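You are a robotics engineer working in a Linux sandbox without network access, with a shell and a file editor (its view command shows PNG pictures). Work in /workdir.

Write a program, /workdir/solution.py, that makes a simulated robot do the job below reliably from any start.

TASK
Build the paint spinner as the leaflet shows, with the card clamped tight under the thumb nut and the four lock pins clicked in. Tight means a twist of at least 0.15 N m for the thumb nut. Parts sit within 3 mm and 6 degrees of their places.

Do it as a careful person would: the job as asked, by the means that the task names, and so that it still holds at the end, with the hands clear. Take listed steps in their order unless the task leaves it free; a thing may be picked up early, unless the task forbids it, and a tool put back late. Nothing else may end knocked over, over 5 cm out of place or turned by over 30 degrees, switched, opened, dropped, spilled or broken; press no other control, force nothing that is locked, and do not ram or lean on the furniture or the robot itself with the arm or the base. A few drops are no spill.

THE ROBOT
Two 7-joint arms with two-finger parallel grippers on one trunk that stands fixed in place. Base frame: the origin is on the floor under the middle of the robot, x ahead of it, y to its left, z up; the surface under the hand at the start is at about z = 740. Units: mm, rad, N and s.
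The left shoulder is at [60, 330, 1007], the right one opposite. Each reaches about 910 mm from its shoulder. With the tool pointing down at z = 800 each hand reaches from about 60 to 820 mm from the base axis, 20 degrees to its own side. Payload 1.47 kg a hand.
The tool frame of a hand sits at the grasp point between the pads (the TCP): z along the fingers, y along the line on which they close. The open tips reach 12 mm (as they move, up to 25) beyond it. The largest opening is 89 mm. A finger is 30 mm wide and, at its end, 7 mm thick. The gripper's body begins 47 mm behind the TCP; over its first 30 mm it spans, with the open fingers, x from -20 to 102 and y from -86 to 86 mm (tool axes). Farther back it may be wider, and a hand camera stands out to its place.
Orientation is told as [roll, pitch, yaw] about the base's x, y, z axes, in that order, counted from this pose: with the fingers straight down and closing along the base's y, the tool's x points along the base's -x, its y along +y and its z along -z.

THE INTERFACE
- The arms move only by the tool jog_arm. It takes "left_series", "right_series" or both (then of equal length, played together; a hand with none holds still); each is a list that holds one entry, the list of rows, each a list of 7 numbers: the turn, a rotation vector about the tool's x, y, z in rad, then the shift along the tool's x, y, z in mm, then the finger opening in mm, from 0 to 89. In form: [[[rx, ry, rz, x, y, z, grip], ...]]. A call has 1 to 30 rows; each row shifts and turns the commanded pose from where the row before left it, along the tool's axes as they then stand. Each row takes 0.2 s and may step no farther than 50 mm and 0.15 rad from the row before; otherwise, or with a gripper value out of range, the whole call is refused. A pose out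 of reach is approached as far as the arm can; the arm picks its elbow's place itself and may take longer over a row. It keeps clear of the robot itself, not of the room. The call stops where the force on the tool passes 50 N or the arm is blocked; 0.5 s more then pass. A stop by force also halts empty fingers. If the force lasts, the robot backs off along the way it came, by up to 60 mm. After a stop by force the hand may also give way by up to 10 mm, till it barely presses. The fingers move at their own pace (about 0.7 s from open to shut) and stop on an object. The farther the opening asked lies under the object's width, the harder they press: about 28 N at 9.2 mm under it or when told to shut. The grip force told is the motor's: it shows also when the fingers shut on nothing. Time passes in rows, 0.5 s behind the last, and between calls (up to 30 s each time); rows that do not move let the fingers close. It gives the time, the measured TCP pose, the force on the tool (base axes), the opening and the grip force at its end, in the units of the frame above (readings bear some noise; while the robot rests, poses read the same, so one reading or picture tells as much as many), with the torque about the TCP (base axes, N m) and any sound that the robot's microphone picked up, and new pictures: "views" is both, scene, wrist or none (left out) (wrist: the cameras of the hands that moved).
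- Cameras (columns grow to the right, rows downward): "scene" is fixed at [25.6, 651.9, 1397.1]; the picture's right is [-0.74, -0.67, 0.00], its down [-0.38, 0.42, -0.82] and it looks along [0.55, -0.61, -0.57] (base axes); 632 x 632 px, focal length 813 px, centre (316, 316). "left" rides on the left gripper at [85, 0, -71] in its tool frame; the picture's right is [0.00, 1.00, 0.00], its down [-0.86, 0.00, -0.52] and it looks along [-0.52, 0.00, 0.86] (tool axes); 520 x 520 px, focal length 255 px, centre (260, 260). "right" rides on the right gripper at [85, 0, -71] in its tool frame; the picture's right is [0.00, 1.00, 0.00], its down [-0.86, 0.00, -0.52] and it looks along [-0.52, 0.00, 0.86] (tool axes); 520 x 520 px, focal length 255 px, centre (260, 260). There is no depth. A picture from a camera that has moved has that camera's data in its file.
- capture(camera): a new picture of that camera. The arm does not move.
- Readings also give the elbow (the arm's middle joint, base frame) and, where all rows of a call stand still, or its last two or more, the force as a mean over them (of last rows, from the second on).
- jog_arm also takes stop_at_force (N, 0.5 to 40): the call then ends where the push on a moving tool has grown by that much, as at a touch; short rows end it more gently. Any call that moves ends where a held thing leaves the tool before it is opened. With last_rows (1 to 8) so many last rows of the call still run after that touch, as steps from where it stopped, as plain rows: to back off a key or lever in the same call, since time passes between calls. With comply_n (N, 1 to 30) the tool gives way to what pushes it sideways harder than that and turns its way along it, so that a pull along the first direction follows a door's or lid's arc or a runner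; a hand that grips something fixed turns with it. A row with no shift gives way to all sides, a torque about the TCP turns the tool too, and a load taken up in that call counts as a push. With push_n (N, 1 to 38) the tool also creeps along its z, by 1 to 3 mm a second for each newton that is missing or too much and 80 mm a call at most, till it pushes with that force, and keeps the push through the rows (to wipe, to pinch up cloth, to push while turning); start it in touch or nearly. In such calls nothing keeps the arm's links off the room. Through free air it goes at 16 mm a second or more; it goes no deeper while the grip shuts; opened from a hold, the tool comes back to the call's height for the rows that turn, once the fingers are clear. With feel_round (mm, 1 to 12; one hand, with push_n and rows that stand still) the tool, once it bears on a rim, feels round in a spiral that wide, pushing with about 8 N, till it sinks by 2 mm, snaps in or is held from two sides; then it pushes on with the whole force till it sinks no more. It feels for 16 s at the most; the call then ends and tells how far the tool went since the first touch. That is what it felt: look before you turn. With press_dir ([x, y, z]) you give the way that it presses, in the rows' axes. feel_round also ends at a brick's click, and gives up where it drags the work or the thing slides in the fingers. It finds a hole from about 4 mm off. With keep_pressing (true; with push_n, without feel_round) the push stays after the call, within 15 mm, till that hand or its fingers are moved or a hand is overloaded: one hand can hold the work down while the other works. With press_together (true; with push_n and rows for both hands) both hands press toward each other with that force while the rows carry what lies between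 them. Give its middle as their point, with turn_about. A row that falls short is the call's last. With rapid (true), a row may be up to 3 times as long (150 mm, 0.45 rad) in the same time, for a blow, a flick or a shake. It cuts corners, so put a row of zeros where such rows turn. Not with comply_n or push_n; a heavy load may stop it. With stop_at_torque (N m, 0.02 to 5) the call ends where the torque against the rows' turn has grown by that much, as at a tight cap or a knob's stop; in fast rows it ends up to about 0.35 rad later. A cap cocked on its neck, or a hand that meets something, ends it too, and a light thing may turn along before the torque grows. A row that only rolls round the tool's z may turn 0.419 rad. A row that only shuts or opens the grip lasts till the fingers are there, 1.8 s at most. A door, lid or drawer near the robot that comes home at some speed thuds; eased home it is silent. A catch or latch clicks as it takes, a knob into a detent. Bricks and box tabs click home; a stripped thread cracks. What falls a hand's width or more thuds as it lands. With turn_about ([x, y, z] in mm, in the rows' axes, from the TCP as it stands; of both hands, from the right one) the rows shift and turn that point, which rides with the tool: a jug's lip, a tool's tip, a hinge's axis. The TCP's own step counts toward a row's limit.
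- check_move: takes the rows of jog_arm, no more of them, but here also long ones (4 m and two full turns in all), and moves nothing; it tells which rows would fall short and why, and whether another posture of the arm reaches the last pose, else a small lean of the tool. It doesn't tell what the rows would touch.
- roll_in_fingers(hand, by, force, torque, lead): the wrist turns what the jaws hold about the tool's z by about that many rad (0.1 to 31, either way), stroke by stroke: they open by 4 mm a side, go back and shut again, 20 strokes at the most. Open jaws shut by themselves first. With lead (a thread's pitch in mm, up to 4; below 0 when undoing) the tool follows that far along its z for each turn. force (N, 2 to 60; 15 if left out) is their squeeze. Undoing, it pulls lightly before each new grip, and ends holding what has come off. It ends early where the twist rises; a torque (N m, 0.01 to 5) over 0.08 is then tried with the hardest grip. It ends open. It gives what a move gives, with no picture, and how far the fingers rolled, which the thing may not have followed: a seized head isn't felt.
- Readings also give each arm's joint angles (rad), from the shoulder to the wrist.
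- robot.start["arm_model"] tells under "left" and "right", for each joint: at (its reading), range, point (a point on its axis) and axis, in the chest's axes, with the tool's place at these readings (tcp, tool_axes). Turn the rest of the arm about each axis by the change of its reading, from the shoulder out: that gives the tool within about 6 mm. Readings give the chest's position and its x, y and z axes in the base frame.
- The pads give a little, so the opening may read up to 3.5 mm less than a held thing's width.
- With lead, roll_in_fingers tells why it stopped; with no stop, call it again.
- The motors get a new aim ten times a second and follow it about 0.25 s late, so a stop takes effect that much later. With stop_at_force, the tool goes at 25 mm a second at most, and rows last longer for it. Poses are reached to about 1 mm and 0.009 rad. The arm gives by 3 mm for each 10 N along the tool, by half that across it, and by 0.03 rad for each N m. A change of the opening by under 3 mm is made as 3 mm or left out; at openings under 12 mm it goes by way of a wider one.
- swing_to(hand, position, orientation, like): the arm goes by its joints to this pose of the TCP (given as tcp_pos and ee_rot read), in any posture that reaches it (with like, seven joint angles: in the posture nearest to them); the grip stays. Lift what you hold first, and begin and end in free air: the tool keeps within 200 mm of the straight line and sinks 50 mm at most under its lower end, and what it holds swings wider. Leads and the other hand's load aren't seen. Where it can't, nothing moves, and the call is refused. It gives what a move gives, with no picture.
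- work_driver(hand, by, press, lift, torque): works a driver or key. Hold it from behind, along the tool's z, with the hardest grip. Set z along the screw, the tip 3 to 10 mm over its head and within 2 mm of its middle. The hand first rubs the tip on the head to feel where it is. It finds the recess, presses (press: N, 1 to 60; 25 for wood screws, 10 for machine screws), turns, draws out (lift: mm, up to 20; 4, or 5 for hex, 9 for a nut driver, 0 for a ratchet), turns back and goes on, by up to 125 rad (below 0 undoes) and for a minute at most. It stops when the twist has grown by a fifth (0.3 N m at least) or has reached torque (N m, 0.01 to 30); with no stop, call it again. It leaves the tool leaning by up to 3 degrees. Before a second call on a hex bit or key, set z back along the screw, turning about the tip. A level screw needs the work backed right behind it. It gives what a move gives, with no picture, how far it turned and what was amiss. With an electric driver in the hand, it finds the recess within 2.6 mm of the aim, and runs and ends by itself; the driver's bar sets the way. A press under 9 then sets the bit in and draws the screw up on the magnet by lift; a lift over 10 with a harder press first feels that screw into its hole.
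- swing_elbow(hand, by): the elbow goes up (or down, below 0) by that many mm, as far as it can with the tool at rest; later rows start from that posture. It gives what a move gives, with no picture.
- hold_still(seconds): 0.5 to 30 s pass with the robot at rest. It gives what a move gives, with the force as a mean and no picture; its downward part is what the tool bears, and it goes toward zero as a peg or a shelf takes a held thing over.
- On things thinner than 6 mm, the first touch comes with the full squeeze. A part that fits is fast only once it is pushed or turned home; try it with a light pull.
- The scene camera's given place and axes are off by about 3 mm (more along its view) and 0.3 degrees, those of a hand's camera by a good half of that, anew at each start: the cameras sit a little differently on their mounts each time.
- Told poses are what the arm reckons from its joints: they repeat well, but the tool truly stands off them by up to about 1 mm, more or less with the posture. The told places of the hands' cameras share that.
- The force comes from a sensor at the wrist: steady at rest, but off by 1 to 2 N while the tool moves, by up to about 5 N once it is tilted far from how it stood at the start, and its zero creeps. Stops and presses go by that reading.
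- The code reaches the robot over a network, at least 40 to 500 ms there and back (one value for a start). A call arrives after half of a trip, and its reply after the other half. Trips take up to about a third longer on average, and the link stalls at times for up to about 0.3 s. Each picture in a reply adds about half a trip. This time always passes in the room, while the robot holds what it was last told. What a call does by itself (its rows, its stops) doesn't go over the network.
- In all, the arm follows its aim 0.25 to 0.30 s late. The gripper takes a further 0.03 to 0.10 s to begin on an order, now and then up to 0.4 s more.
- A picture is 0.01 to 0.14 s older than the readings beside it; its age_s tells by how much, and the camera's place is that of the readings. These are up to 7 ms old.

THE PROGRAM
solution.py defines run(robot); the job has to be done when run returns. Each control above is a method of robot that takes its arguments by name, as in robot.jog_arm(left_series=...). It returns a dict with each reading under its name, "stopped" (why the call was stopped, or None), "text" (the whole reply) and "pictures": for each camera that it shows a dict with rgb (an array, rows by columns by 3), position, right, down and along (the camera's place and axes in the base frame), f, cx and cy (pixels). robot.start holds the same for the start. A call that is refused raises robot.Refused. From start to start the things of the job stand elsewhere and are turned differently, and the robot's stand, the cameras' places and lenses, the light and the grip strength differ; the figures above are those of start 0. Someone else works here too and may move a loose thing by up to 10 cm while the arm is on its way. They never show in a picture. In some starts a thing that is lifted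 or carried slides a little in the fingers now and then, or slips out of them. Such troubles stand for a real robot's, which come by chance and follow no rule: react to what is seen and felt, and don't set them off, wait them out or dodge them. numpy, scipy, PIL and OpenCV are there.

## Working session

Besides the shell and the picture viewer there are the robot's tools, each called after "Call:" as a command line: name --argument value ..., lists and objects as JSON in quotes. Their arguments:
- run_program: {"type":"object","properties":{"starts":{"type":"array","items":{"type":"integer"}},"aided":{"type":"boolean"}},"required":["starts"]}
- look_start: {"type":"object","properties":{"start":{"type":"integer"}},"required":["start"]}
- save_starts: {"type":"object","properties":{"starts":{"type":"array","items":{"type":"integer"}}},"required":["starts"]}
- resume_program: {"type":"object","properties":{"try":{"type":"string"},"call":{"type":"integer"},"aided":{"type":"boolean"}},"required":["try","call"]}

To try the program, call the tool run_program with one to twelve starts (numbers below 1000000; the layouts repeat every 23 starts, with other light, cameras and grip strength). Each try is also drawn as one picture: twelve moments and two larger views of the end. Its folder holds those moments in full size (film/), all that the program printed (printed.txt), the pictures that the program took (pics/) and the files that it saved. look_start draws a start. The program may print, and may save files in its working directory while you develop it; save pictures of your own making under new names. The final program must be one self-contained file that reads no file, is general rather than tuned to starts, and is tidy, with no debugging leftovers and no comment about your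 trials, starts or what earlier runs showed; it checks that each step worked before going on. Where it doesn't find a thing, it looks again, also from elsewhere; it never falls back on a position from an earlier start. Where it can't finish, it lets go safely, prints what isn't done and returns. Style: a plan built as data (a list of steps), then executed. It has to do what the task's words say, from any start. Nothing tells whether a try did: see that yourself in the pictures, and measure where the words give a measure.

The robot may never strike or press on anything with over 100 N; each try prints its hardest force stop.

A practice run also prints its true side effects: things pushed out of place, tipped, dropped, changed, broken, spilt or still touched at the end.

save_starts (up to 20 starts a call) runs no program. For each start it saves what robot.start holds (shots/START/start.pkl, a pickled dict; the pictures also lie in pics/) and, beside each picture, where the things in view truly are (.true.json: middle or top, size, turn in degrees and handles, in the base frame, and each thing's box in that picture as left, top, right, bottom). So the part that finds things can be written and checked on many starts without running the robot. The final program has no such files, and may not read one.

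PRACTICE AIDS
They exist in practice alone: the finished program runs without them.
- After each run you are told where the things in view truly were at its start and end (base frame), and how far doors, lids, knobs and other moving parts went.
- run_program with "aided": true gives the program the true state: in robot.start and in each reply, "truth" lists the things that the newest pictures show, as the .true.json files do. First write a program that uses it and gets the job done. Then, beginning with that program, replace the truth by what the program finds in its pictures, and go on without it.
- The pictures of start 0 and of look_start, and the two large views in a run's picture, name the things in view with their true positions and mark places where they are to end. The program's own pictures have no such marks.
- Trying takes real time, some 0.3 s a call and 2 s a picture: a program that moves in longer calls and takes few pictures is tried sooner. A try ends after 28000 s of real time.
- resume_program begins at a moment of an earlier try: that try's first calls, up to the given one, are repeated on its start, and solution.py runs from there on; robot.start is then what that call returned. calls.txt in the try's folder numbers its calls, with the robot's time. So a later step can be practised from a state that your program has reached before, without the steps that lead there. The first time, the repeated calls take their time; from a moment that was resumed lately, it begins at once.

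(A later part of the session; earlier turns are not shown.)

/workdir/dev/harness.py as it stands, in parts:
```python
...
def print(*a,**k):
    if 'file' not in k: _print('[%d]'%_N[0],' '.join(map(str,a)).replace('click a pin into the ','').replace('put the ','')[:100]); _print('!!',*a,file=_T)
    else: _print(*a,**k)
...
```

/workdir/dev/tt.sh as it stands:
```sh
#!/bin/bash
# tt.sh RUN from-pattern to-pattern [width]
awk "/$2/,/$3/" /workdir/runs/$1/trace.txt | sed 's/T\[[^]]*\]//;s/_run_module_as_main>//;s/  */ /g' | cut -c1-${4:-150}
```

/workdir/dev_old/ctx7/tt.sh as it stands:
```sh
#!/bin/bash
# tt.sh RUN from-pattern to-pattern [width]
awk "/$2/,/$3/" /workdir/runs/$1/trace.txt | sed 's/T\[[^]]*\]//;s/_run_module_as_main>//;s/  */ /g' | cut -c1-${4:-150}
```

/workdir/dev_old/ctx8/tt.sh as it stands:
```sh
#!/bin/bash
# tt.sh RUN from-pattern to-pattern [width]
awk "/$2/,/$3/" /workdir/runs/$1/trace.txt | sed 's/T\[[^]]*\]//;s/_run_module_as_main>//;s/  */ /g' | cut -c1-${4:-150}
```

```bash
cd /workdir/dev; cat ov.py | head -50; cat p4_vision.py
```

```text
#!/usr/bin/env python3
"""ov.py RUN cols size look[:fit|:full] ...  -> tmp/a.png"""
import sys,zlib,glob; sys.path.insert(0,'/workdir/dev')
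from ds import *
from mont import mont
from PIL import Image
ns=src('p1_motion','p3_shapes','p4_vision'); globals().update(ns)
def load(run): return pickle.load(open(f'/workdir/runs/{run}/log.pkl','rb'))['log']
def picfile(run,e):
    fs=sorted(glob.glob(f'/workdir/runs/{run}/pics/*_{e["side"]}.png'),key=lambda f:int(f.split('/')[-1].split('_')[0]))
    L=[l for l in load(run) if l['side']==e['side']]
    k=[l['call'] for l in L].index(e['call'])
    return fs[len(fs)-len(L)+k]
def getview(run,e,hid=None):
    rgb=np.array(Image.open(picfile(run,e)).convert('RGB'))
    v=View(dict(rgb=rgb,f=e['f'],cx=e['centre'][0]+.5,cy=e['centre'][1]+.5),e['eye'],e['axes'])
    if hid is not None: v.hidden=np.unpackbits(np.frombuffer(zlib.decompress(hid),np.uint8))[:520*520].reshape(520,520)>0
    else: v.hidden[435:]=True; v=v.behind([gripper_at(*e['hand'],True)],3)
    return v
def un(d): t=Thing(d[0],d[1],d[2]); t.quality=d[3]; return t
if __name__=='__main__':
    run=sys.argv[1]; cols,size=int(sys.argv[2]),int(sys.argv[3]); ims=[];lab=[]
    for a in sys.argv[4:]:
        if '/' in a: run,a=a.split('/')
        L=load(run); k,_,f=a.partition(':'); e=L[int(k)]
        if f=='full' or not e['fits']:
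            ims.append(cv2.resize(getview(run,e).rgb.astype(np.uint8),(size,size),interpolation=cv2.INTER_AREA)); lab.append(a); continue
        for t,g,hid,by in ([e['fits'][int(f)]] if f else e['fits']):
            ims.append(overlay(ns,getview(run,e,hid),[un(t)],size,pad=25)); lab.append(f'{k} {by} {t[0]} {t[3]:.2f}')
    mont(ims,'/workdir/tmp/a.png',cols,labels=lab)


# ---------------------------------------------------------------- seeing

def colour_masks(rgb):
    """Sorts the pixels by their colour relative to the table top's."""
    smooth = cv2.GaussianBlur(rgb, (0, 0), 0.7) + 8
    r, g, b = smooth[:430:2, ::2].reshape(-1, 3).T
    pink = (r > 1.24 * g) & (r < 1.9 * g) & (b > 1.02 * g) & (b < r) & (r > 80)
    table = (np.median(np.c_[r, g, b][pink], axis=0) if pink.sum() > 300
             else vec(187, 133, 156))
    red, light, blue = np.moveaxis(np.log(smooth / table), 2, 0)
    red, blue = red - light, blue - light
    neutral = (red > -0.7) & (red < -0.18) & (blue > -0.25) & (blue < 0.25)
    return {
        "table": (np.abs(red - 0.04) < 0.2) & (np.abs(blue) < 0.16) & (light > -1.2),
        "teal": (red < -0.75) & (blue < 0.25) & (blue > -0.45),
        "yellow": (blue < -0.72) & (red > -0.5) & (red < 0.35),
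        "wood": (blue < -0.22) & (blue > -1.1) & (red > -0.32) & (red < 0.4),
        "blue": (blue > 0.3) & (blue - red > 0.65),
        "red": (red > 0.42) & (red - blue > 0.42),
        "grey": neutral,
        "pale": neutral & (light > -0.75),
        "white": neutral & (light > -0.3),
        "black": (red < -0.1) & (red > -0.7) & (np.abs(blue - 0.1) < 0.33) & (light < -0.6),
        "dark": light < -0.9,
    }


class View:
    """One picture with its camera's place; hidden marks what grippers cover."""

    def __init__(self, picture, eye, axes):
        self.rgb = np.asarray(picture["rgb"], np.float32)
        self.f, self.centre = picture["f"], vec(picture["cx"], picture["cy"]) - 0.5
        self.eye, self.axes = eye, axes
        self.masks = colour_masks(self.rgb)
        self.hidden = np.zeros(self.rgb.shape[:2], bool)

    def pixels(self, points):
        local = (points - self.eye) @ self.axes.T
        return self.centre + self.f * local[..., :2] / np.maximum(local[..., 2:], 8.0)

    def depth(self, points):
        return (points - self.eye) @ self.axes[2]

    def on_level(self, pixels, z):
        """Where the rays through the pixels meet a level plane."""
        rays = ((pixels - self.centre) / self.f) @ self.axes[:2] + self.axes[2]
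        return self.eye + rays * (z - self.eye[2]) / np.minimum(rays[..., 2:], -0.02)

    def draw(self, things, grow=0, scale=1):
        mask = np.zeros(np.multiply(self.hidden.shape, scale), np.uint8)
        for thing in things:
            corners = thing.corners()
            ahead = self.depth(corners) > 8
            pixels = np.round(16 * ((self.pixels(corners) + 0.5) * scale - 0.5)).astype(np.int32)
            for solid in thing.shape.solids:
                if ahead[solid].sum() > 2:
                    cv2.fillConvexPoly(mask, cv2.convexHull(pixels[solid][ahead[solid]]), 1, shift=4)
        if grow:
            mask = cv2.dilate(mask, np.ones((2 * grow + 1,) * 2, np.uint8))
        return mask > 0

    def behind(self, things, grow=2):
        """The same view with these things counted as hiding what lies behind them."""
        view = copy.copy(self)
        view.hidden = self.hidden | self.draw([thing.whole() for thing in things], grow)
        return view

    @staticmethod
    def sample(image, pixels, outside=0.0):
        grid = pixels.astype(np.float32)
        return cv2.remap(image.astype(np.float32, copy=False), grid[..., 0], grid[..., 1],
                         cv2.INTER_LINEAR, borderValue=outside)

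    def outline(self, thing):
        """Points on the thing's visible silhouette, with its outward normals in the picture."""
        corners = thing.corners()
        pixels = self.pixels(corners).astype(np.float32)
        starts, ends = [], []
        for solid in thing.shape.solids:
            hull = solid.start + cv2.convexHull(pixels[solid], returnPoints=False).ravel()
            starts += [*hull]
            ends += [*hull[1:], hull[0]]
        sides = pixels[ends] - pixels[starts]
        sizes = np.linalg.norm(sides, axis=1) + 1e-6
        counts = np.clip(np.round(sizes / 2.5), sizes > 0.7, 60).astype(int)
        side = np.repeat(np.arange(len(sizes)), counts)
        share = (np.arange(len(side)) - (np.cumsum(counts) - counts)[side] + 0.5) / counts[side]
        points = corners[starts][side] + share[:, None] * (corners[ends] - corners[starts])[side]
        normals = (sides[:, ::-1] * (1, -1) / sizes[:, None])[side]
        if not len(points):
            return points, normals
        at = self.pixels(points)
        covered = self.sample(self.draw([thing], scale=3), 3 * (at + 0.8 * normals)[None] + 1, 1.0)
        keep = (covered[0] < 0.3) & (self.sample(self.hidden, at[None], 1.0)[0] < 0.3)
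        return points[keep], normals[keep]

    def edges(self, points, normals, colour, reach):
        """How many pixels along each normal the colour really ends; NaN where it doesn't."""
        steps = np.arange(-reach - 3, reach + 4)
        at = self.pixels(points)
        line = at[:, None] + steps[None, :, None] * normals[:, None]
        inside = self.sample(self.masks[colour], line)
        blocked = self.sample(self.hidden, line, 1.0) > 0.3
        count = len(steps) - 5
        drop = sum(inside[:, i:i + count] - inside[:, 5 - i:5 - i + count] for i in range(3)) / 3
        drop[blocked[:, :count] | blocked[:, 5:]] = 0
        offsets = steps[:count] + 2.5
        best = np.argmax(np.where(drop > 0.55, drop - 0.4 * np.abs(offsets) / reach, -1), axis=1)
        found = drop[np.arange(len(at)), best] > 0.55
        shift = offsets[best]
        fine = np.arange(-2.5, 2.6, 0.5)
        for _ in range(2):
            line = at[:, None] + (shift[:, None] + fine)[..., None] * normals[:, None]
            shades = self.sample(self.rgb, line)
            inner, outer = shades[:, :2].mean(axis=1), shades[:, -2:].mean(axis=1)
            contrast = inner - outer
            share = (((shades[:, 1:-1] - outer[:, None]) * contrast[:, None]).sum(axis=2) /
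                     ((contrast ** 2).sum(axis=1)[:, None] + 30))
            shift = shift + np.clip(4.5 * (np.clip(share, -0.1, 1.1).mean(axis=1) - 0.5), -1, 1)
        return np.where(found, shift, np.nan)


ON_LEVEL = (30, 30, 0, 0, 0, 0.5)


def fit(views, guess, freedom=ON_LEVEL, reaches=(6, 4, 2, 2), frame=np.eye(3)):
    """Moves a thing till its silhouette lies on its colour's edges in the views.

    freedom tells how far it may be off: along the frame's axes in mm and about them in rad.
    """
    thing, moved = guess.at(guess.p), np.zeros(6)
    ways = np.kron(np.eye(2), frame) * freedom
    if not guess.shape.period:
        ways[3:] -= np.outer(guess.rot[:, 2], guess.rot[:, 2] @ ways[3:])
    slack = guess.shape.rough * views[0].f / length(guess.p - views[0].eye)
    for reach in reaches:
        rows, misses, expected = [], [], 0
        for view in views:
            points, normals = view.outline(thing)
            if not len(points):
                continue
            expected += len(points)
            miss = view.edges(points, normals, thing.shape.colour, reach + round(slack))
            slope = np.stack([((view.pixels(points + 0.1 * axis) - view.pixels(points)) *
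                               normals).sum(axis=1) / 0.1 for axis in np.eye(3)], axis=1)
            rows.append(np.c_[slope, np.cross(points - thing.p, slope)][~np.isnan(miss)])
            misses.append(miss[~np.isnan(miss)])
        if sum(map(len, misses)) < 6:
            return guess.at(guess.p)
        near = np.maximum(1.0, 0.7 * np.linalg.norm(np.vstack(rows)[:, :3], axis=1)) + slack / 2
        rows, misses = np.vstack(rows) @ ways, np.concatenate(misses)
        step = np.zeros(6)
        for width in np.geomspace(reach / 2, reach / 6, 4) + slack:
            weight = 1 / (1 + ((misses - rows @ step) / width) ** 2)
            step = np.linalg.solve(rows.T @ (rows * weight[:, None]) + 2 * np.eye(6),
                                   rows.T @ (misses * weight) - 2 * moved)
        moved += step
        thing = thing.at(thing.p + ways[:3] @ step, turn(ways[3:] @ step) @ thing.rot)
        thing.quality = float((np.abs(misses - rows @ step) < near).sum()) / max(expected, 16)
    return thing


def slide_onto(view, guess, reach):
    """The level shift and the yaw at which the silhouette covers most of its colour."""
    own, table = view.masks[guess.shape.colour], view.masks["table"]
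    votes = np.where(view.hidden, -0.1, 1.25 * own - 0.75 * table - 0.25).astype(np.float32)
    votes = np.pad(votes, 2 * reach, constant_values=-0.1)
    wide = copy.copy(view)
    wide.centre, wide.hidden = view.centre + reach, np.pad(view.hidden, reach)
    period = guess.shape.period
    best, most = guess, -np.inf
    for yaw in np.arange(0, period, rad(20 if guess.shape.radius < 20 else 10)) if period else [0]:
        thing = guess.at(guess.p, spin(wrap(yaw, period or 1.0)) @ guess.rot)
        mask = wide.draw([thing]).astype(np.uint8)
        x, y, w, h = cv2.boundingRect(mask)
        if w == 0:
            continue
        scores = cv2.matchTemplate(votes[y:y + h + 2 * reach, x:x + w + 2 * reach],
                                   mask[y:y + h, x:x + w].astype(np.float32), cv2.TM_CCORR)
        _, score, _, where = cv2.minMaxLoc(scores)
        if score > most:
            middle = thing.p + UP * thing.shape.middle
            there = view.on_level(view.pixels(middle) + where - reach, middle[2])
            best, most = thing.at(thing.p + there - middle), score
    return best


def shown(view, thing):
    """Which part of the thing's silhouette has its colour; none if the table shows through it."""
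    mask = cv2.erode(view.draw([thing]).astype(np.uint8), np.ones((2, 2), np.uint8)) > 0
    seen = mask & ~view.hidden
    if (seen & view.masks["table"]).sum() >= 0.3 * seen.sum():
        return 0.0
    pixels = view.pixels(thing.corners())
    framed = np.mean(((pixels > 0) & (pixels < len(mask))).all(axis=1))
    return framed * (seen & view.masks[thing.shape.colour]).sum() / mask.sum()


def is_gone(view, thing):
    """Whether the table shows where a thing should be."""
    pixels = view.pixels(thing.corners())
    if (view.sample(view.hidden, pixels[None], 1.0) < 0.5).mean() < 0.6:
        return False
    around = view.draw([thing], grow=3) & ~view.hidden
    seen = view.draw([thing]) & around
    return (view.masks["table"][seen].sum() > 0.7 * seen.sum() > 10 and
            view.masks[thing.shape.colour][around].sum() < 0.2 * seen.sum())


def search(view, kind, level, where, others=()):
    """The things of a kind that stand at that level, best first; where(points) says where to look."""
    shape = SHAPES[kind]
    middle = level + shape.middle
    free = view.masks[shape.colour] & ~view.behind(others, grow=1).hidden
    free = cv2.morphologyEx(free.astype(np.uint8), cv2.MORPH_OPEN, np.ones((3, 3), np.uint8))
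    found = []
    for _ in range(10):
        count, labels, stats, centres = cv2.connectedComponentsWithStats(free)
        places = view.on_level(centres, middle)
        sizes = stats[:, cv2.CC_STAT_AREA] * where(places)
        blob = 1 + int(np.argmax(np.r_[sizes[1:], 0.5]))
        if blob == count:
            break
        guess = Thing(kind, vec(*places[blob, :2], level))
        drawn = view.draw([guess]).sum()
        if 0.08 * drawn < sizes[blob] < 8 * drawn:
            reach = int(4 + 0.8 * shape.radius * view.f / view.depth(guess.p))
            if shape.radius > 20:
                guess = slide_onto(view, guess, reach)
            thing = fit([view], slide_onto(view, guess, min(reach, 20)), reaches=(4, 3, 2, 2))
            part = shown(view, thing)
            if thing.quality > 0.4 and part > 0.3 and where(thing.p):
                thing.quality *= part
                found.append(thing)
                before = free.sum()
                free[view.draw([thing], grow=2)] = 0
                if free.sum() < before - 0.2 * sizes[blob]:
                    continue
        free[labels == blob] = 0
    return sorted(found, key=lambda thing: -thing.quality)


def boss_yaw(view, base):
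    """Which way the base's square boss is turned, from the edges on and round its top."""
    ticks = np.arange(-27.0, 27.1, 0.5)
    xs, ys = np.meshgrid(ticks, ticks)
    pixels = view.pixels(np.dstack([xs, ys, np.full_like(xs, 34.0)]) + base.p)
    spindle = Thing("spindle", base.p, shape=Shape("pale", [SPINDLE]))
    clear = view.sample(view.behind([spindle], grow=4).hidden, pixels, 1.0) == 0
    grey = cv2.GaussianBlur(view.sample(view.rgb.mean(axis=2), pixels), (0, 0), 1.5)
    along_y, along_x = np.gradient(grey)
    slopes = (along_x + 1j * along_y)[clear & (np.hypot(xs, ys) < 27) & (np.hypot(xs, ys) > 13)]
    return float(np.angle((slopes ** 4 / (np.abs(slopes) ** 2 + 1e-6)).sum())) / 4


def table_extent(views):
    """The least and the greatest x and y of the table top, as far as the views show it."""
    xs, ys = np.arange(150.0, 1150, 5), np.arange(-900.0, 900, 5)
    grid = np.dstack([*np.meshgrid(xs, ys), np.full((len(ys), len(xs)), TABLE)])
    seen, pink = np.zeros((2, *grid.shape[:2]))
    for view in views:
        pixels = view.pixels(grid)
        clear = (view.sample(view.hidden, pixels, 1.0) < 0.1) & (view.depth(grid) > 50)
        seen += clear
        pink += clear * view.sample(view.masks["table"], pixels)
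    top = cv2.morphologyEx((pink > 0.6 * seen).astype(np.uint8), cv2.MORPH_OPEN, np.ones((5, 5)))
    along, across = xs[top.sum(axis=0) > 70], ys[top.sum(axis=1) > 40]
    if not len(along) or not len(across):
        raise Trouble("the table is not to be seen")
    return vec(along[0], across[0]), vec(along[-1], across[-1])


def find_leaflet(views, where):
    """The leaflet, from the front edge of the largest pale patch on the table."""
    best = None
    for view in views:
        rows, columns = np.indices(view.hidden.shape)
        places = view.on_level(np.dstack([columns, rows]), TABLE)
        pale = (view.masks["pale"] & ~view.hidden & where(places)).astype(np.uint8)
        pale = cv2.morphologyEx(pale, cv2.MORPH_CLOSE, np.ones((3, 3), np.uint8))
        count, labels = cv2.connectedComponents(cv2.erode(pale, np.ones((5, 5), np.uint8)))
        for patch in (places[labels == label] for label in range(1, count)):
            front = patch[patch[:, 0] < patch[:, 0].min() + 45]
            if np.ptp(front[:, 1]) < 150:
                continue
            for y in (front[:, 1].min() + 210, front[:, 1].max() - 210):
                thing = fit(views, Thing("leaflet", vec(front[:, 0].min() + 100, y, TABLE)),
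                            (60, 60, 0, 0, 0, 0.1), (24, 16, 8, 4, 3))
                if best is None or thing.quality > best.quality:
                    best = thing
    return best if best and best.quality > 0.15 else None
```

```bash
cd /workdir/dev; python3 ov.py 049_start72 3 400 30:0 31:0 32:0 31:full 35:0 35:full
```

```text
(no output)
```

View /workdir/tmp/a.png

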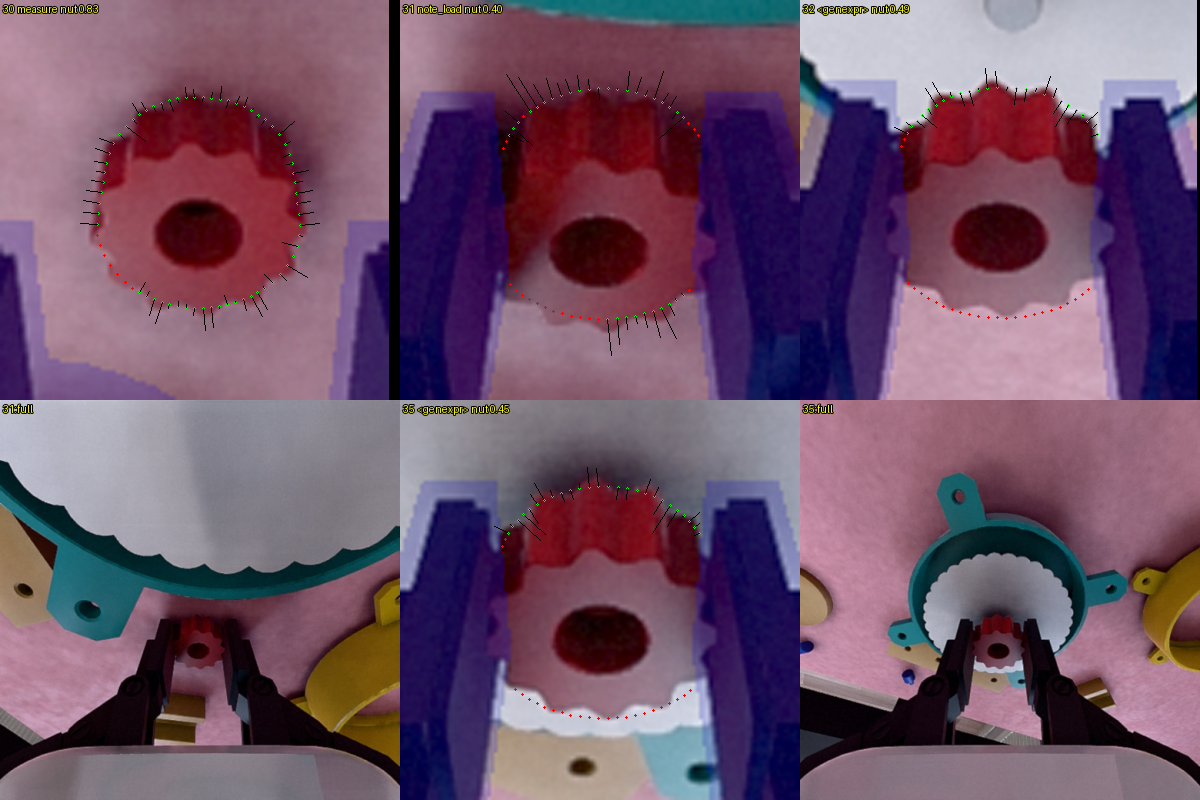

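```bash
cd /workdir/dev; cat > t_load.py <<'E'
import sys,re,glob,numpy as np,collections
rows=collections.defaultdict(list)
for pat in sys.argv[1:]:
  for f in sorted(glob.glob('/workdir/runs/'+pat+'/trace.txt')):
    for l in open(f):
        m=re.match(r'\s+fit note_load (\w+) p\[([^\]]*)\] moved \[([^\]]*)\] turned \S+ tilt \S+ q(\S+) err \[([^\]]*)\]',l)
        if m:
            mv=np.array(m[3].split(),float); e=np.array(m[5].split(),float)
            rows[m[1]].append((float(m[4]),np.hypot(*(e-mv)[:2]),np.hypot(*e[:2]),np.hypot(*mv[:2]),f.split('/')[-2]))
for k,r in rows.items():
    print(k,len(r))
    a=np.array([x[:4] for x in r])
    for lo,hi in ((0,.3),(.3,.45),(.45,.6),(.6,.75),(.75,1.01)):
        s=a[(a[:,0]>=lo)&(a[:,0]<hi)]
        if len(s): print('   q',lo,hi,len(s),'before %.2f after %.2f moved %.2f max %.2f'%(np.median(s[:,1]),np.median(s[:,2]),np.median(s[:,3]),s[:,3].max()))
E
python3 t_load.py '043*' '047*' '049*'
cat > t_chk.py <<'E'
import sys,re,glob,numpy as np,collections
for pat in sys.argv[1:]:
  for f in sorted(glob.glob('/workdir/runs/'+pat+'/trace.txt')):
    cur=[];out=[]
    for l in open(f):
        m=re.match(r'\s+fit <genexpr> (\w+) p\[([^\]]*)\] moved \[([^\]]*)\] turned \S+ tilt \S+ q(\S+) err \[([^\]]*)\]',l)
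        if m: cur.append((m[1],np.array(m[2].split(),float),np.array(m[3].split(),float),float(m[4]),np.array(m[5].split(),float)))
        elif cur:
            if len(cur)==4:
                p0=cur[0][1]-cur[0][2]
                b=max(cur,key=lambda c:c[3]-0.01*np.linalg.norm(c[1]-p0))
                dz=b[1][2]-p0[2]
                if abs(dz)>1 and b[3]>0.3: out.append('%s dz%.1f q%.2f err%.1f'%(b[0],dz,b[3],b[4][2]))
            cur=[]
    if out: print(f.split('/')[-2],' | '.join(out)[:260])
E
python3 t_chk.py '043*' '047*' '049*'
```

```text
base 38
   q 0.6 0.75 11 before 0.93 after 0.82 moved 0.66 max 1.95
   q 0.75 1.01 27 before 0.70 after 0.61 moved 0.49 max 1.16
tub 88
   q 0.3 0.45 1 before 1.19 after 0.81 moved 0.70 max 0.70
   q 0.45 0.6 26 before 0.91 after 0.86 moved 0.78 max 6.81
   q 0.6 0.75 53 before 0.87 after 0.63 moved 0.78 max 2.80
   q 0.75 1.01 8 before 0.85 after 0.65 moved 0.78 max 1.12
bearing 41
   q 0 0.3 1 before 0.55 after 0.22 moved 0.39 max 0.39
   q 0.75 1.01 40 before 0.64 after 0.72 moved 0.31 max 0.91
platter 40
   q 0.6 0.75 5 before 0.71 after 0.71 moved 0.43 max 0.84
   q 0.75 1.01 35 before 0.57 after 0.61 moved 0.32 max 1.18
nut 33
   q 0 0.3 2 before 1.07 after 2.15 moved 1.47 max 2.30
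   q 0.3 0.45 12 before 0.50 after 0.83 moved 0.63 max 1.20
   q 0.45 0.6 11 before 0.68 after 0.71 moved 0.64 max 1.39
   q 0.6 0.75 7 before 0.30 after 0.60 moved 0.49 max 0.65
   q 0.75 1.01 1 before 0.40 after 0.67 moved 0.38 max 0.38
collar 62
   q 0.45 0.6 1 before 2.26 after 0.72 moved 1.56 max 1.56
   q 0.6 0.75 4 before 0.63 after 0.29 moved 0.63 max 0.92
   q 0.75 1.01 57 before 0.81 after 0.64 moved 0.87 max 1.64
pin 259
   q 0 0.3 14 before 0.88 after 0.88 moved 0.00 max 0.00
   q 0.3 0.45 1 before 1.69 after 2.11 moved 0.44 max 0.44
   q 0.45 0.6 1 before 0.73 after 0.70 moved 0.42 max 0.42
   q 0.6 0.75 20 before 0.69 after 0.88 moved 0.35 max 0.95
   q 0.75 1.01 223 before 0.87 after 0.92 moved 0.35 max 1.43
043_start23 base dz1.5 q0.98 err1.0 | nut dz1.2 q0.54 err1.2 | pin dz-1.1 q0.96 err-1.7
043_start25 base dz1.6 q0.89 err1.7 | tub dz-1.1 q0.52 err-0.7 | nut dz1.4 q0.47 err0.9 | pin dz-1.1 q0.96 err-2.2
043_start26 nut dz2.0 q0.49 err2.0 | collar dz-2.5 q0.53 err-0.0
043_start29 tub dz-1.6 q0.36 err2.0 | tub dz-6.2 q0.45 err0.9 | collar dz-2.0 q0.80 err-0.3
043_start30 platter dz-1.8 q0.84 err-0.5
043_start32 pin dz-1.2 q0.96 err-2.2
043_start33 tub dz-4.0 q0.46 err-1.0 | nut dz-2.4 q0.54 err0.7 | pin dz-1.8 q0.92 err-2.4
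043_start34 tub dz-1.5 q0.48 err-1.5
043_start35 pin dz-1.2 q0.86 err-1.5
043_start36 nut dz1.4 q0.94 err1.2
047_start24 tub dz-8.7 q0.36 err-1.9
047_start30 nut dz2.4 q0.53 err2.3
047_start39 nut dz1.4 q0.75 err1.6
047_start41 nut dz1.0 q0.49 err1.0
047_start43 tub dz-1.5 q0.47 err0.7 | nut dz1.8 q0.44 err2.0 | pin dz-1.1 q0.93 err-1.7 | pin dz-1.6 q1.00 err-2.3
047_start48 base dz1.0 q0.93 err0.9 | nut dz1.3 q0.52 err1.3
047_start51 tub dz-1.4 q0.62 err-1.5
047_start55 nut dz1.6 q0.54 err0.6 | pin dz-1.7 q1.00 err-1.9 | pin dz-1.2 q0.93 err-3.6
047_start57 nut dz1.1 q0.48 err1.2
047_start60 collar dz-1.5 q0.45 err0.5 | nut dz-2.1 q0.49 err1.1 | collar dz-1.2 q0.82 err0.4
047_start61 nut dz2.0 q0.49 err1.0 | collar dz-1.1 q0.83 err0.0 | pin dz-1.5 q0.93 err-2.5
049_start62 nut dz1.3 q0.53 err1.3
049_start63 base dz1.2 q0.96 err1.5
049_start64 nut dz1.2 q0.52 err1.1
049_start65 base dz1.1 q0.90 err1.2 | bearing dz1.7 q0.64 err1.7 | nut dz2.0 q0.54 err1.5 | collar dz1.4 q0.81 err1.3 | pin dz-1.9 q0.92 err-1.4
049_start66 base dz1.3 q0.95 err0.5
049_start67 tub dz-1.0 q0.51 err-0.9 | tub dz-1.3 q0.50 err-0.9 | tub dz-1.0 q0.55 err-0.8 | tub dz-5.4 q0.32 err2.2 | tub dz-2.0 q0.53 err-1.5 | tub dz1.0 q0.46 err-1.4 | tub dz-1.0 q0.47 err-1.5 | tub dz-1.4 q0.37 err0.2 | tub dz-1.3 q0.41 err2.0
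049_start68 base dz1.7 q0.99 err1.6 | tub dz-1.1 q0.61 err-1.2
049_start69 nut dz1.8 q0.55 err1.7 | pin dz-1.1 q0.87 err-1.8
049_start70 nut dz2.7 q0.52 err2.9 | nut dz-1.1 q0.52 err2.0
049_start71 base dz1.1 q1.00 err1.3
049_start72 nut dz2.7 q0.49 err3.1
```

```bash
cd /workdir; dev/tt.sh 049_start68 "STEP 6" "end 6" 170 | head -40;  dev/tt.sh 049_start67 "STEP 2" "end 3" 170 | head -75
```

```text
== STEP 6 put the card on the stud (call 130)
 131 216s l park>travel>follow p[499.4 420.4 960.1] w21.6 F[ 0. -0.2 0. ] q[-0.1 -0.1 -0.1 2.1 -0. 1.1 -0.2] 
 132 220s r inspect>travel>follow p[408.4 -88.9 858. ] w0.0 F[-0.2 -0.4 0.3] q[ 1. 0. -0.4 2.4 0. 0.8 0.6] 
 look #26 call 134 right q[ 1.04 0.01 -0.44 2.37 0. 0.76 0.6 ]
 fit measure card p[463.76 -89.9 758. ] moved [-0.51 -0.75 0. ] turned 0.0 tilt 0.0 q0.66 err [-1.2 0.1 -0.4] tilt0
 fit measure card p[463.76 -89.9 758. ] moved [ 0.08 -0.13 0. ] turned 0.0 tilt 0.0 q0.66 err [-1.2 0.1 -0.4] tilt0
 135 225s r travel>swing_over>follow p[408.4 -90.1 950.6] w20.0 F[-0.3 -0.3 0. ] q[ 1.1 -0.2 -0.5 2.2 -0.1 1. 0.7] 
 136 227s r travel>swing_over>swing p[ 443.6 -163. 949.9] w20.0 F[ 0.1 -0.1 0.1] q[ 0. -0.3 -0. 2.6 1.3 1. -0.6] 
 137 230s r take_card>travel>follow p[ 445.3 -163.8 782.4] w20.0 F[ 0.4 -0.3 0. ] q[ 0.1 0.3 -0. 2.5 1.6 0.9 -1.2] 
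 138 231s r place_card>take_card p[ 445.2 -163.4 771.2] w20.0 F[ 0.1 -0.2 0.1] q[ 0.1 0.3 -0. 2.5 1.7 0.9 -1.2] 
 139 232s r place_card>take_card>settle p[ 444.3 -163.5 770.5] w20.0 F[0.1 0.2 0.6] q[ 0. 0.3 -0. 2.5 1.7 0.9 -1.2] 
 140 233s r place_card>take_card>settle p[ 444.4 -163.6 770.6] w20.0 F[ 0. -0.2 0.1] q[ 0.1 0.3 -0. 2.5 1.7 0.9 -1.2] 
 141 234s r place_card>take_card>settle p[ 444.3 -163.4 770.5] w20.0 F[ 0. -0.1 0.4] q[ 0.1 0.3 -0. 2.5 1.7 0.9 -1.2] 
 look #27 call 143 right q[ 0.05 0.3 -0.01 2.53 1.66 0.92 -1.21]
 fit take_card card p[464.01 -83.1 758. ] moved [0.25 6.81 0. ] turned 0.0 tilt 0.0 q0.69 err [-1. 6.9 -0.4] tilt0
!! put the card on the stud: the card is not where it was
 144 239s r travel>swing_over>follow p[ 444.6 -164.4 950.2] w20.0 F[ 0.3 0.1 -0.1] q[ 0. -0.3 -0. 2.6 1.3 1. -0.6] 
 145 241s r travel>swing_over>swing p[ 499.7 -420.9 960.2] w20.0 F[-0.4 -0.2 0.4] q[-0.2 -0.1 -0. 2.1 0. 1.1 -0.2] 
 146 243s r park>travel>follow p[ 500.1 -418.8 960.1] w20.0 F[-0.3 -0.3 0.1] q[-0.2 -0.1 -0. 2.1 -0. 1.1 -0.2] 
 147 247s r inspect>travel>follow p[408.2 -89. 856.3] w0.0 F[-0.2 -0.3 -0.2] q[ 0.2 0. 0.4 2.4 -0. 0.8 0.6] 
 look #28 call 149 right q[ 0.2 0.02 0.4 2.37 -0.01 0.76 0.61]
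 fit measure card p[464.22 -90.35 758. ] moved [ 0.46 -0.44 0. ] turned 0.0 tilt 0.0 q0.69 err [-0.8 -0.3 -0.4] tilt0
 fit measure card p[464.22 -90.35 758. ] moved [-0.12 0.17 0. ] turned 0.0 tilt 0.0 q0.69 err [-0.8 -0.3 -0.4] tilt0
 150 251s r travel>swing_over>follow p[408.4 -89.5 948.6] w20.0 F[-0.1 -0.2 0.1] q[ 0.2 -0.1 0.4 2.2 0.1 1. 0.6] 
 151 254s r travel>swing_over>swing p[ 444.7 -163.9 950.2] w20.0 F[ 0. -0.2 0.1] q[ 0. -0.3 -0. 2.6 1.3 1. -0.6] 
 152 256s r take_card>travel>follow p[ 444.6 -164.7 782. ] w20.0 F[ 0.2 -0.2 0. ] q[ 0.1 0.3 -0. 2.5 1.6 0.9 -1.2] 
 153 258s r place_card>take_card p[ 444.2 -164.4 770.4] w20.0 F[ 0.1 -0.2 -0.2] q[ 0.1 0.3 -0. 2.5 1.7 0.9 -1.2] 
 154 259s r place_card>take_card>settle p[ 445.1 -164. 770.5] w20.0 F[ 0.1 0. -0.1] q[ 0.1 0.3 -0. 2.5 1.7 0.9 -1.2] 
 155 260s r place_card>take_card>settle p[ 444.4 -163.2 770.4] w20.0 F[ 0.3 -0.1 0.4] q[ 0. 0.3 -0. 2.5 1.7 0.9 -1.2] 
 156 261s r place_card>take_card>settle p[ 444.9 -164.1 770.4] w20.0 F[ 0.5 -0.2 0.1] q[ 0.1 0.3 -0. 2.5 1.7 0.9 -1.2] 
 157 262s r place_card>take_card>settle p[ 444.4 -163.1 770.6] w20.0 F[ 0.3 -0.3 0.2] q[ 0.1 0.3 -0. 2.5 1.7 0.9 -1.2] 
 look #29 call 159 right q[ 0.06 0.3 -0.01 2.53 1.66 0.91 -1.2 ]
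 fit take_card card p[463.97 -83.04 758. ] moved [-0.25 7.31 0. ] turned 0.0 tilt 0.0 q0.67 err [-1. 7. -0.4] tilt0
!! put the card on the stud: the card is not where it was
 160 266s r travel>swing_over>follow p[ 443.5 -164.1 950.2] w20.0 F[ 0.4 0. -0.1] q[ 0. -0.3 -0. 2.6 1.3 1. -0.6] 
 161 269s r travel>swing_over>swing p[ 500. -420.6 959.9] w20.0 F[-0.1 0. -0.2] q[-0.2 -0.1 -0. 2.1 -0. 1.1 -0.2] 
 162 270s r park>travel>follow p[ 499.4 -419.3 959.9] w20.0 F[ 0. -0.2 0.1] q[-0.2 -0.1 -0. 2.1 -0. 1.1 -0.2] 
 163 274s r inspect>travel>follow p[409.9 -89. 857.3] w0.0 F[-0.2 -0.5 0.1] q[ 0.2 0. 0.4 2.4 -0. 0.8 0.6] 
 look #30 call 165 right q[ 0.2 0.01 0.4 2.37 -0.01 0.76 0.61]
 fit measure card p[464.11 -90.31 758. ] moved [-0.11 0.04 0. ] turned 0.0 tilt 0.0 q0.65 err [-0.9 -0.3 -0.4] tilt0
== STEP 2 stand the base there (call 26)
 27 40s l park>travel>follow p[499.5 420.7 959.5] w88.8 F[ 0. 0. -0.1] q[ 0.1 -0.1 -0.3 2.1 -0. 1.1 -0.2] 
 28 44s r take>travel>follow p[610.3 -33.9 838.9] w50.1 F[-0.3 0.1 -0.1] q[ 0.7 0.7 -0.3 1.5 0.2 1. 0.4] 
 look #4 call 30 right q[ 0.71 0.68 -0.29 1.49 0.21 1.01 0.37]
 fit measure base p[611.22 -33.83 740. ] moved [0.38 0.8 0. ] turned 0.0 tilt 0.0 q0.56 err [0.2 0.2 0. ] tilt0
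 fit measure base p[611.28 -33.84 740. ] moved [0.44 0.13 0. ] turned 0.0 tilt 0.0 q0.54 err [0.3 0.2 0. ] tilt0
 31 47s r take>travel>follow p[610.8 -33.9 839. ] w50.1 F[-0.1 0. -0.1] q[ 0.7 0.7 -0.2 1.5 0.2 1. -0. ] 
 look #5 call 33 right q[ 0.65 0.67 -0.21 1.49 0.15 1.01 -0.01]
 fit measure base p[611.28 -33.58 740. ] moved [0.06 0.26 0. ] turned 0.0 tilt 0.0 q0.52 err [0.3 0.4 0. ] tilt0
 fit measure base p[610.64 -33.89 740. ] moved [0.1 0.25 0. ] turned 0.0 tilt 0.0 q0.77 err [-0.4 0.1 0. ] tilt0
 34 49s r place_base>take>settle p[610.8 -34.2 840.4] w50.1 F[-0.1 -0.1 -0.1] q[ 0.6 0.7 -0.2 1.5 0.2 1. -0. ] 
 35 50s r place_base>take>settle p[610.8 -33.5 840.2] w50.1 F[-0.1 -0.2 -0.2] q[ 0.7 0.7 -0.2 1.5 0.2 1. 0. ] 
 36 51s r place_base>take>settle p[611. -33.4 840.3] w50.1 F[-0.2 -0.2 -0.1] q[ 0.7 0.7 -0.2 1.5 0.2 1. -0. ] 
 37 51s r place_base>take>settle p[610.1 -34. 839.7] w50.1 F[-0.1 0.1 -0.1] q[ 0.6 0.7 -0.2 1.5 0.2 1. -0. ] 
 38 54s r place_base>take p[610.4 -33.9 788.2] w50.1 F[-0.1 0. -0.2] q[ 0.6 0.7 -0.2 1.5 0.2 0.9 -0. ] 
 39 55s r place_base>take>settle p[610.6 -34.2 789.1] w50.1 F[-0.1 0.1 -0.5] q[ 0.6 0.7 -0.2 1.5 0.2 0.9 -0. ] 
 40 56s r place_base>take>set_grip p[610.5 -34.4 789.1] w36.4 F[ 2.2 0.4 -0.4] q[ 0.6 0.7 -0.2 1.5 0.2 0.9 -0. ] 
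 look #6 call 42 right q[ 0.65 0.73 -0.19 1.53 0.16 0.89 -0.01]
 fit note_load base p[610.83 -34.03 740. ] moved [ 0.03 0.24 -0. ] turned 0.0 tilt 0.0 q0.78 err [-0.2 -0. 0. ] tilt0
 43 58s r place_base>take>shift p[611. -34.3 810.9] w36.0 F[ 0. 0.1 -7.3] q[ 0.6 0.7 -0.2 1.5 0.2 0.9 -0. ] 
 44 61s r set_down>travel>follow p[534.4 0.5 818.2] w36.0 F[ 0.1 0. -7.2] q[ 0.9 0.6 -0.3 1.8 0.2 0.9 0.5] 
 look #7 call 46 right q[ 0.86 0.55 -0.29 1.76 0.19 0.86 0.48]
 fit <genexpr> base p[534.94 0.4 769.84] moved [0.03 0.18 0.84] turned 0.0 tilt 0.2 q0.82 err [0. 0.3 0.8] tilt0
 fit <genexpr> base p[534.94 0.39 769.81] moved [0.03 0.18 3.81] turned 0.0 tilt 0.2 q0.82 err [0. 0.3 0.8] tilt0
 fit <genexpr> base p[534.94 0.39 769.78] moved [0.03 0.18 6.78] turned 0.0 tilt 0.2 q0.82 err [0. 0.3 0.8] tilt0
 fit <genexpr> base p[534.94 0.38 769.73] moved [0.03 0.18 9.73] turned 0.0 tilt 0.2 q0.83 err [0. 0.3 0.7] tilt0
 47 63s r place_base>set_down>settle p[534.7 -0.1 800.9] w36.0 F[ 0.6 -0.9 0.5] q[ 0.8 0.6 -0.3 1.8 0.2 0.8 0.5] 
 48 64s r place_base>set_down>settle p[536.6 0.5 800.3] w36.0 F[ 1.5 -1.4 7. ] q[ 0.8 0.6 -0.3 1.8 0.2 0.8 0.5] 
 49 65s r place_base>set_down>settle p[535.2 0.6 797.6] w36.0 F[ 3. -0.9 7.2] q[ 0.8 0.6 -0.3 1.8 0.2 0.8 0.5] 
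 50 65s r place_base>set_down>settle p[535. 0.2 797.5] w36.0 F[4.7 0. 5.1] q[ 0.9 0.6 -0.3 1.8 0.2 0.8 0.5] 
 51 67s r place_base>set_down>shift p[534.6 0.3 795.5] w36.0 F[-2. -0.2 -2.9] q[ 0.9 0.6 -0.3 1.8 0.2 0.8 0.5] stopped in row 3 (right hand): F; 
 52 68s r set_down>let_go>set_grip p[534.5 -0.1 795.9] w45.6 F[ 0. 0.1 -0.3] q[ 0.9 0.6 -0.3 1.8 0.2 0.8 0.5] 
 53 70s r set_down>let_go>shift p[533.9 -0.3 835.8] w45.6 F[ 0.1 -0.1 -0.4] q[ 0.9 0.5 -0.3 1.8 0.2 0.9 0.5] 
 look #8 call 55 right q[ 0.86 0.52 -0.29 1.75 0.17 0.89 0.5 ]
 fit measure base p[533.98 0.16 740. ] moved [-1.38 0.38 0. ] turned 0.0 tilt 0.0 q0.49 err [-2. 0.2 -6. ] tilt6
 fit measure base p[533.97 0.16 740. ] moved [2.4 0.39 0. ] turned 0.0 tilt 0.0 q0.49 err [-2. 0.2 -6. ] tilt6
== end 2 ok=True call 55 t=71 real 24
== STEP 3 put the drip tub on the boss (call 55)
 56 75s r park>travel>follow p[ 500.5 -419.8 959.5] w45.6 F[-0.1 0.1 -0.2] q[ 0.4 -0.1 -0.6 2.1 -0. 1.1 -0.2] 
 57 79s l take>travel>follow p[659. 236.8 814.6] w22.0 F[-0.1 0.2 0. ] q[ 0.2 0.6 -0.1 1.6 0.1 0.9 -0.1] 
 look #9 call 59 left q[ 0.22 0.63 -0.09 1.61 0.06 0.91 -0.08]
 fit measure tub p[646.67 173.22 740. ] moved [-0.25 -0.17 0. ] turned 0.1 tilt 0.0 q0.73 err [-0.3 0.2 0. ] tilt0 dyaw -0.1
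 fit measure tub p[646.67 173.22 740. ] moved [0.61 0.45 0. ] turned 0.1 tilt 0.0 q0.73 err [-0.3 0.2 0. ] tilt0 dyaw -0.1
 60 83s l seat>take_for>take p[659.2 236.7 778.2] w22.0 F[-0.2 -0.2 0.2] q[ 0.2 0.7 -0.1 1.6 0.1 0.8 -0.1] 
 61 84s l take_for>take>set_grip p[659.2 236.8 778.3] w5.2 F[-0.3 -0.3 0.6] q[ 0.2 0.7 -0.1 1.6 0.1 0.8 -0.1] 
 look #10 call 63 left q[ 0.22 0.69 -0.08 1.62 0.07 0.83 -0.08]
 fit note_load tub p[646.28 173.68 740. ] moved [-0.45 0.17 0. ] turned 0.0 tilt 0.0 q0.61 err [-0.7 -0.3 0. ] tilt0 dyaw -0.1
 fit note_load tub p[646.24 174.33 740.06] moved [-0.5 0.81 0.06] turned 1.2 tilt 1.1 q0.62 err [-0.7 0. 0.1] tilt0 dyaw -0.4
 64 86s l take_for>take>shift p[659.6 237. 800.6] w5.2 F[ 0. -0.7 -1. ] q[ 0.2 0.7 -0.1 1.6 0.1 0.9 -0.1] 
 65 90s l seat>travel>follow p[533.8 -64.1 857.2] w5.2 F[-0.4 -0.2 -1.2] q[ 0.7 0.6 0. 1.5 -0. 1. 0.7] 
 look #11 call 67 left q[ 0.69 0.6 0. 1.52 -0. 1.02 0.71]
 fit <genexpr> tub p[ 534.63 -128.11 818.37] moved [ 0.01 0.04 -0.8 ] turned 0.0 tilt 0.1 q0.46 err [-0.4 -0.1 -0.6] tilt0 dyaw -0.0
 fit <genexpr> tub p[ 534.63 -128.11 818.15] moved [0.01 0.02 1.97] turned 0.0 tilt 0.1 q0.51 err [-0.4 -0.1 -0.9] tilt0 dyaw -0.0
 fit <genexpr> tub p[ 534.63 -128.11 818.18] moved [0.01 0.01 5. ] turned 0.0 tilt 0.1 q0.49 err [-0.4 -0.1 -0.8] tilt0 dyaw -0.0
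 fit <genexpr> tub p[ 534.62 -128.11 817.99] moved [ 0. -0. 7.82] turned 0.0 tilt 0.1 q0.51 err [-0.4 -0.1 -1. ] tilt0 dyaw -0.0
 fit check_load tub p[ 534.9 -128.1 817.99] moved [ 0.27 0.01 -0.16] turned 0.5 tilt 0.6 q0.52 err [-0.2 -0.2 -1. ] tilt0 dyaw 0.1
 fit follow_spinner base p[535.03 -1.53 740. ] moved [ 1.05 -1.69 0. ] turned 0.0 tilt 0.0 q0.39 err [-1. -1.5 -6. ] tilt6
!! put the drip tub on the boss: the spinner is not to be seen
 68 97s l set_down>travel>follow p[484.2 504.8 807.7] w4.8 F[-0.2 -0.2 -1.1] q[ 0.1 0.2 -0.4 2.3 0.2 0.7 -0.5] 
 look #12 call 70 left q[ 0.05 0.24 -0.44 2.27 0.16 0.66 -0.51]
 fit <genexpr> tub p[483.25 439.96 763.2 ] moved [ 0. -0.05 -5.08] turned 0.0 tilt 0.1 q0.24 err [-1.7 -0. -1.8] tilt1 dyaw 3.0
 fit <genexpr> tub p[483.25 440.02 762.67] moved [ 0. 0.01 -2.61] turned 0.0 tilt 0.1 q0.25 err [-1.7 0. -2.3] tilt1 dyaw 3.0
 fit <genexpr> tub p[483.25 440.02 762.61] moved [0. 0. 0.33] turned 0.0 tilt 0.1 q0.25 err [-1.7 0. -2.4] tilt1 dyaw 3.0
 fit <genexpr> tub p[483.25 440.02 762.58] moved [ 0. -0.01 3.3 ] turned 0.0 tilt 0.1 q0.25 err [-1.7 0. -2.4] tilt1 dyaw 3.0
 fit check_load tub p[484.54 440.16 765.15] moved [ 1.29 0.15 -3.13] turned 3.4 tilt 0.7 q0.59 err [-0.4 -0. 0.1] tilt1 dyaw -0.3
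 fit check_load tub p[484.73 440.35 764.4 ] moved [ 0.19 0.19 -0.75] turned 0.9 tilt 1.5 q0.54 err [-0.3 -0. -0.6] tilt1 dyaw -0.2
 71 99s l put_aside>set_down>settle p[478.7 504.2 789.7] w4.8 F[ 0.2 -0.3 -1.2] q[ 0. 0.3 -0.4 2.3 0.2 0.6 -0.5] 
 72 100s l put_aside>set_down>settle p[479.6 504.4 789.5] w4.8 F[ 0.1 -0.2 -1. ] q[ 0. 0.3 -0.4 2.3 0.2 0.6 -0.5] 
 73 101s l put_aside>set_down>settle p[479.3 504.3 790. ] w4.8 F[ 0. 0. -1.] q[ 0. 0.3 -0.4 2.3 0.2 0.6 -0.5] 
 74 103s l put_aside>set_down>shift p[479.6 505. 782.4] w4.8 F[ 0. -0.2 0. ] q[ 0. 0.3 -0.4 2.3 0.2 0.6 -0.5] stopped in row 7 (left hand): F; 
 75 104s l set_down>let_go>set_grip p[479.3 504.8 782.4] w14.8 F[ 0.2 -0.4 0.1] q[ 0. 0.3 -0.4 2.3 0.2 0.6 -0.5] 
 76 105s l set_down>let_go>shift p[480. 504.7 822.4] w14.8 F[-0.2 -0.3 0.3] q[ 0.1 0.2 -0.5 2.3 0.2 0.7 -0.5] 
 77 108s l take>travel>follow p[483.9 504.1 815. ] w22.0 F[-0.2 -0.4 0. ] q[ 0.1 0.2 -0.4 2.3 0.1 0.7 -0.5] 
 look #13 call 79 left q[ 0.05 0.22 -0.44 2.27 0.14 0.67 -0.49]
 fit measure tub p[484.44 440.9 740. ] moved [0.11 0.46 0. ] turned 0.1 tilt 0.0 q0.59 err [-0.6 -0.1 0. ] tilt0 dyaw 0.1
```

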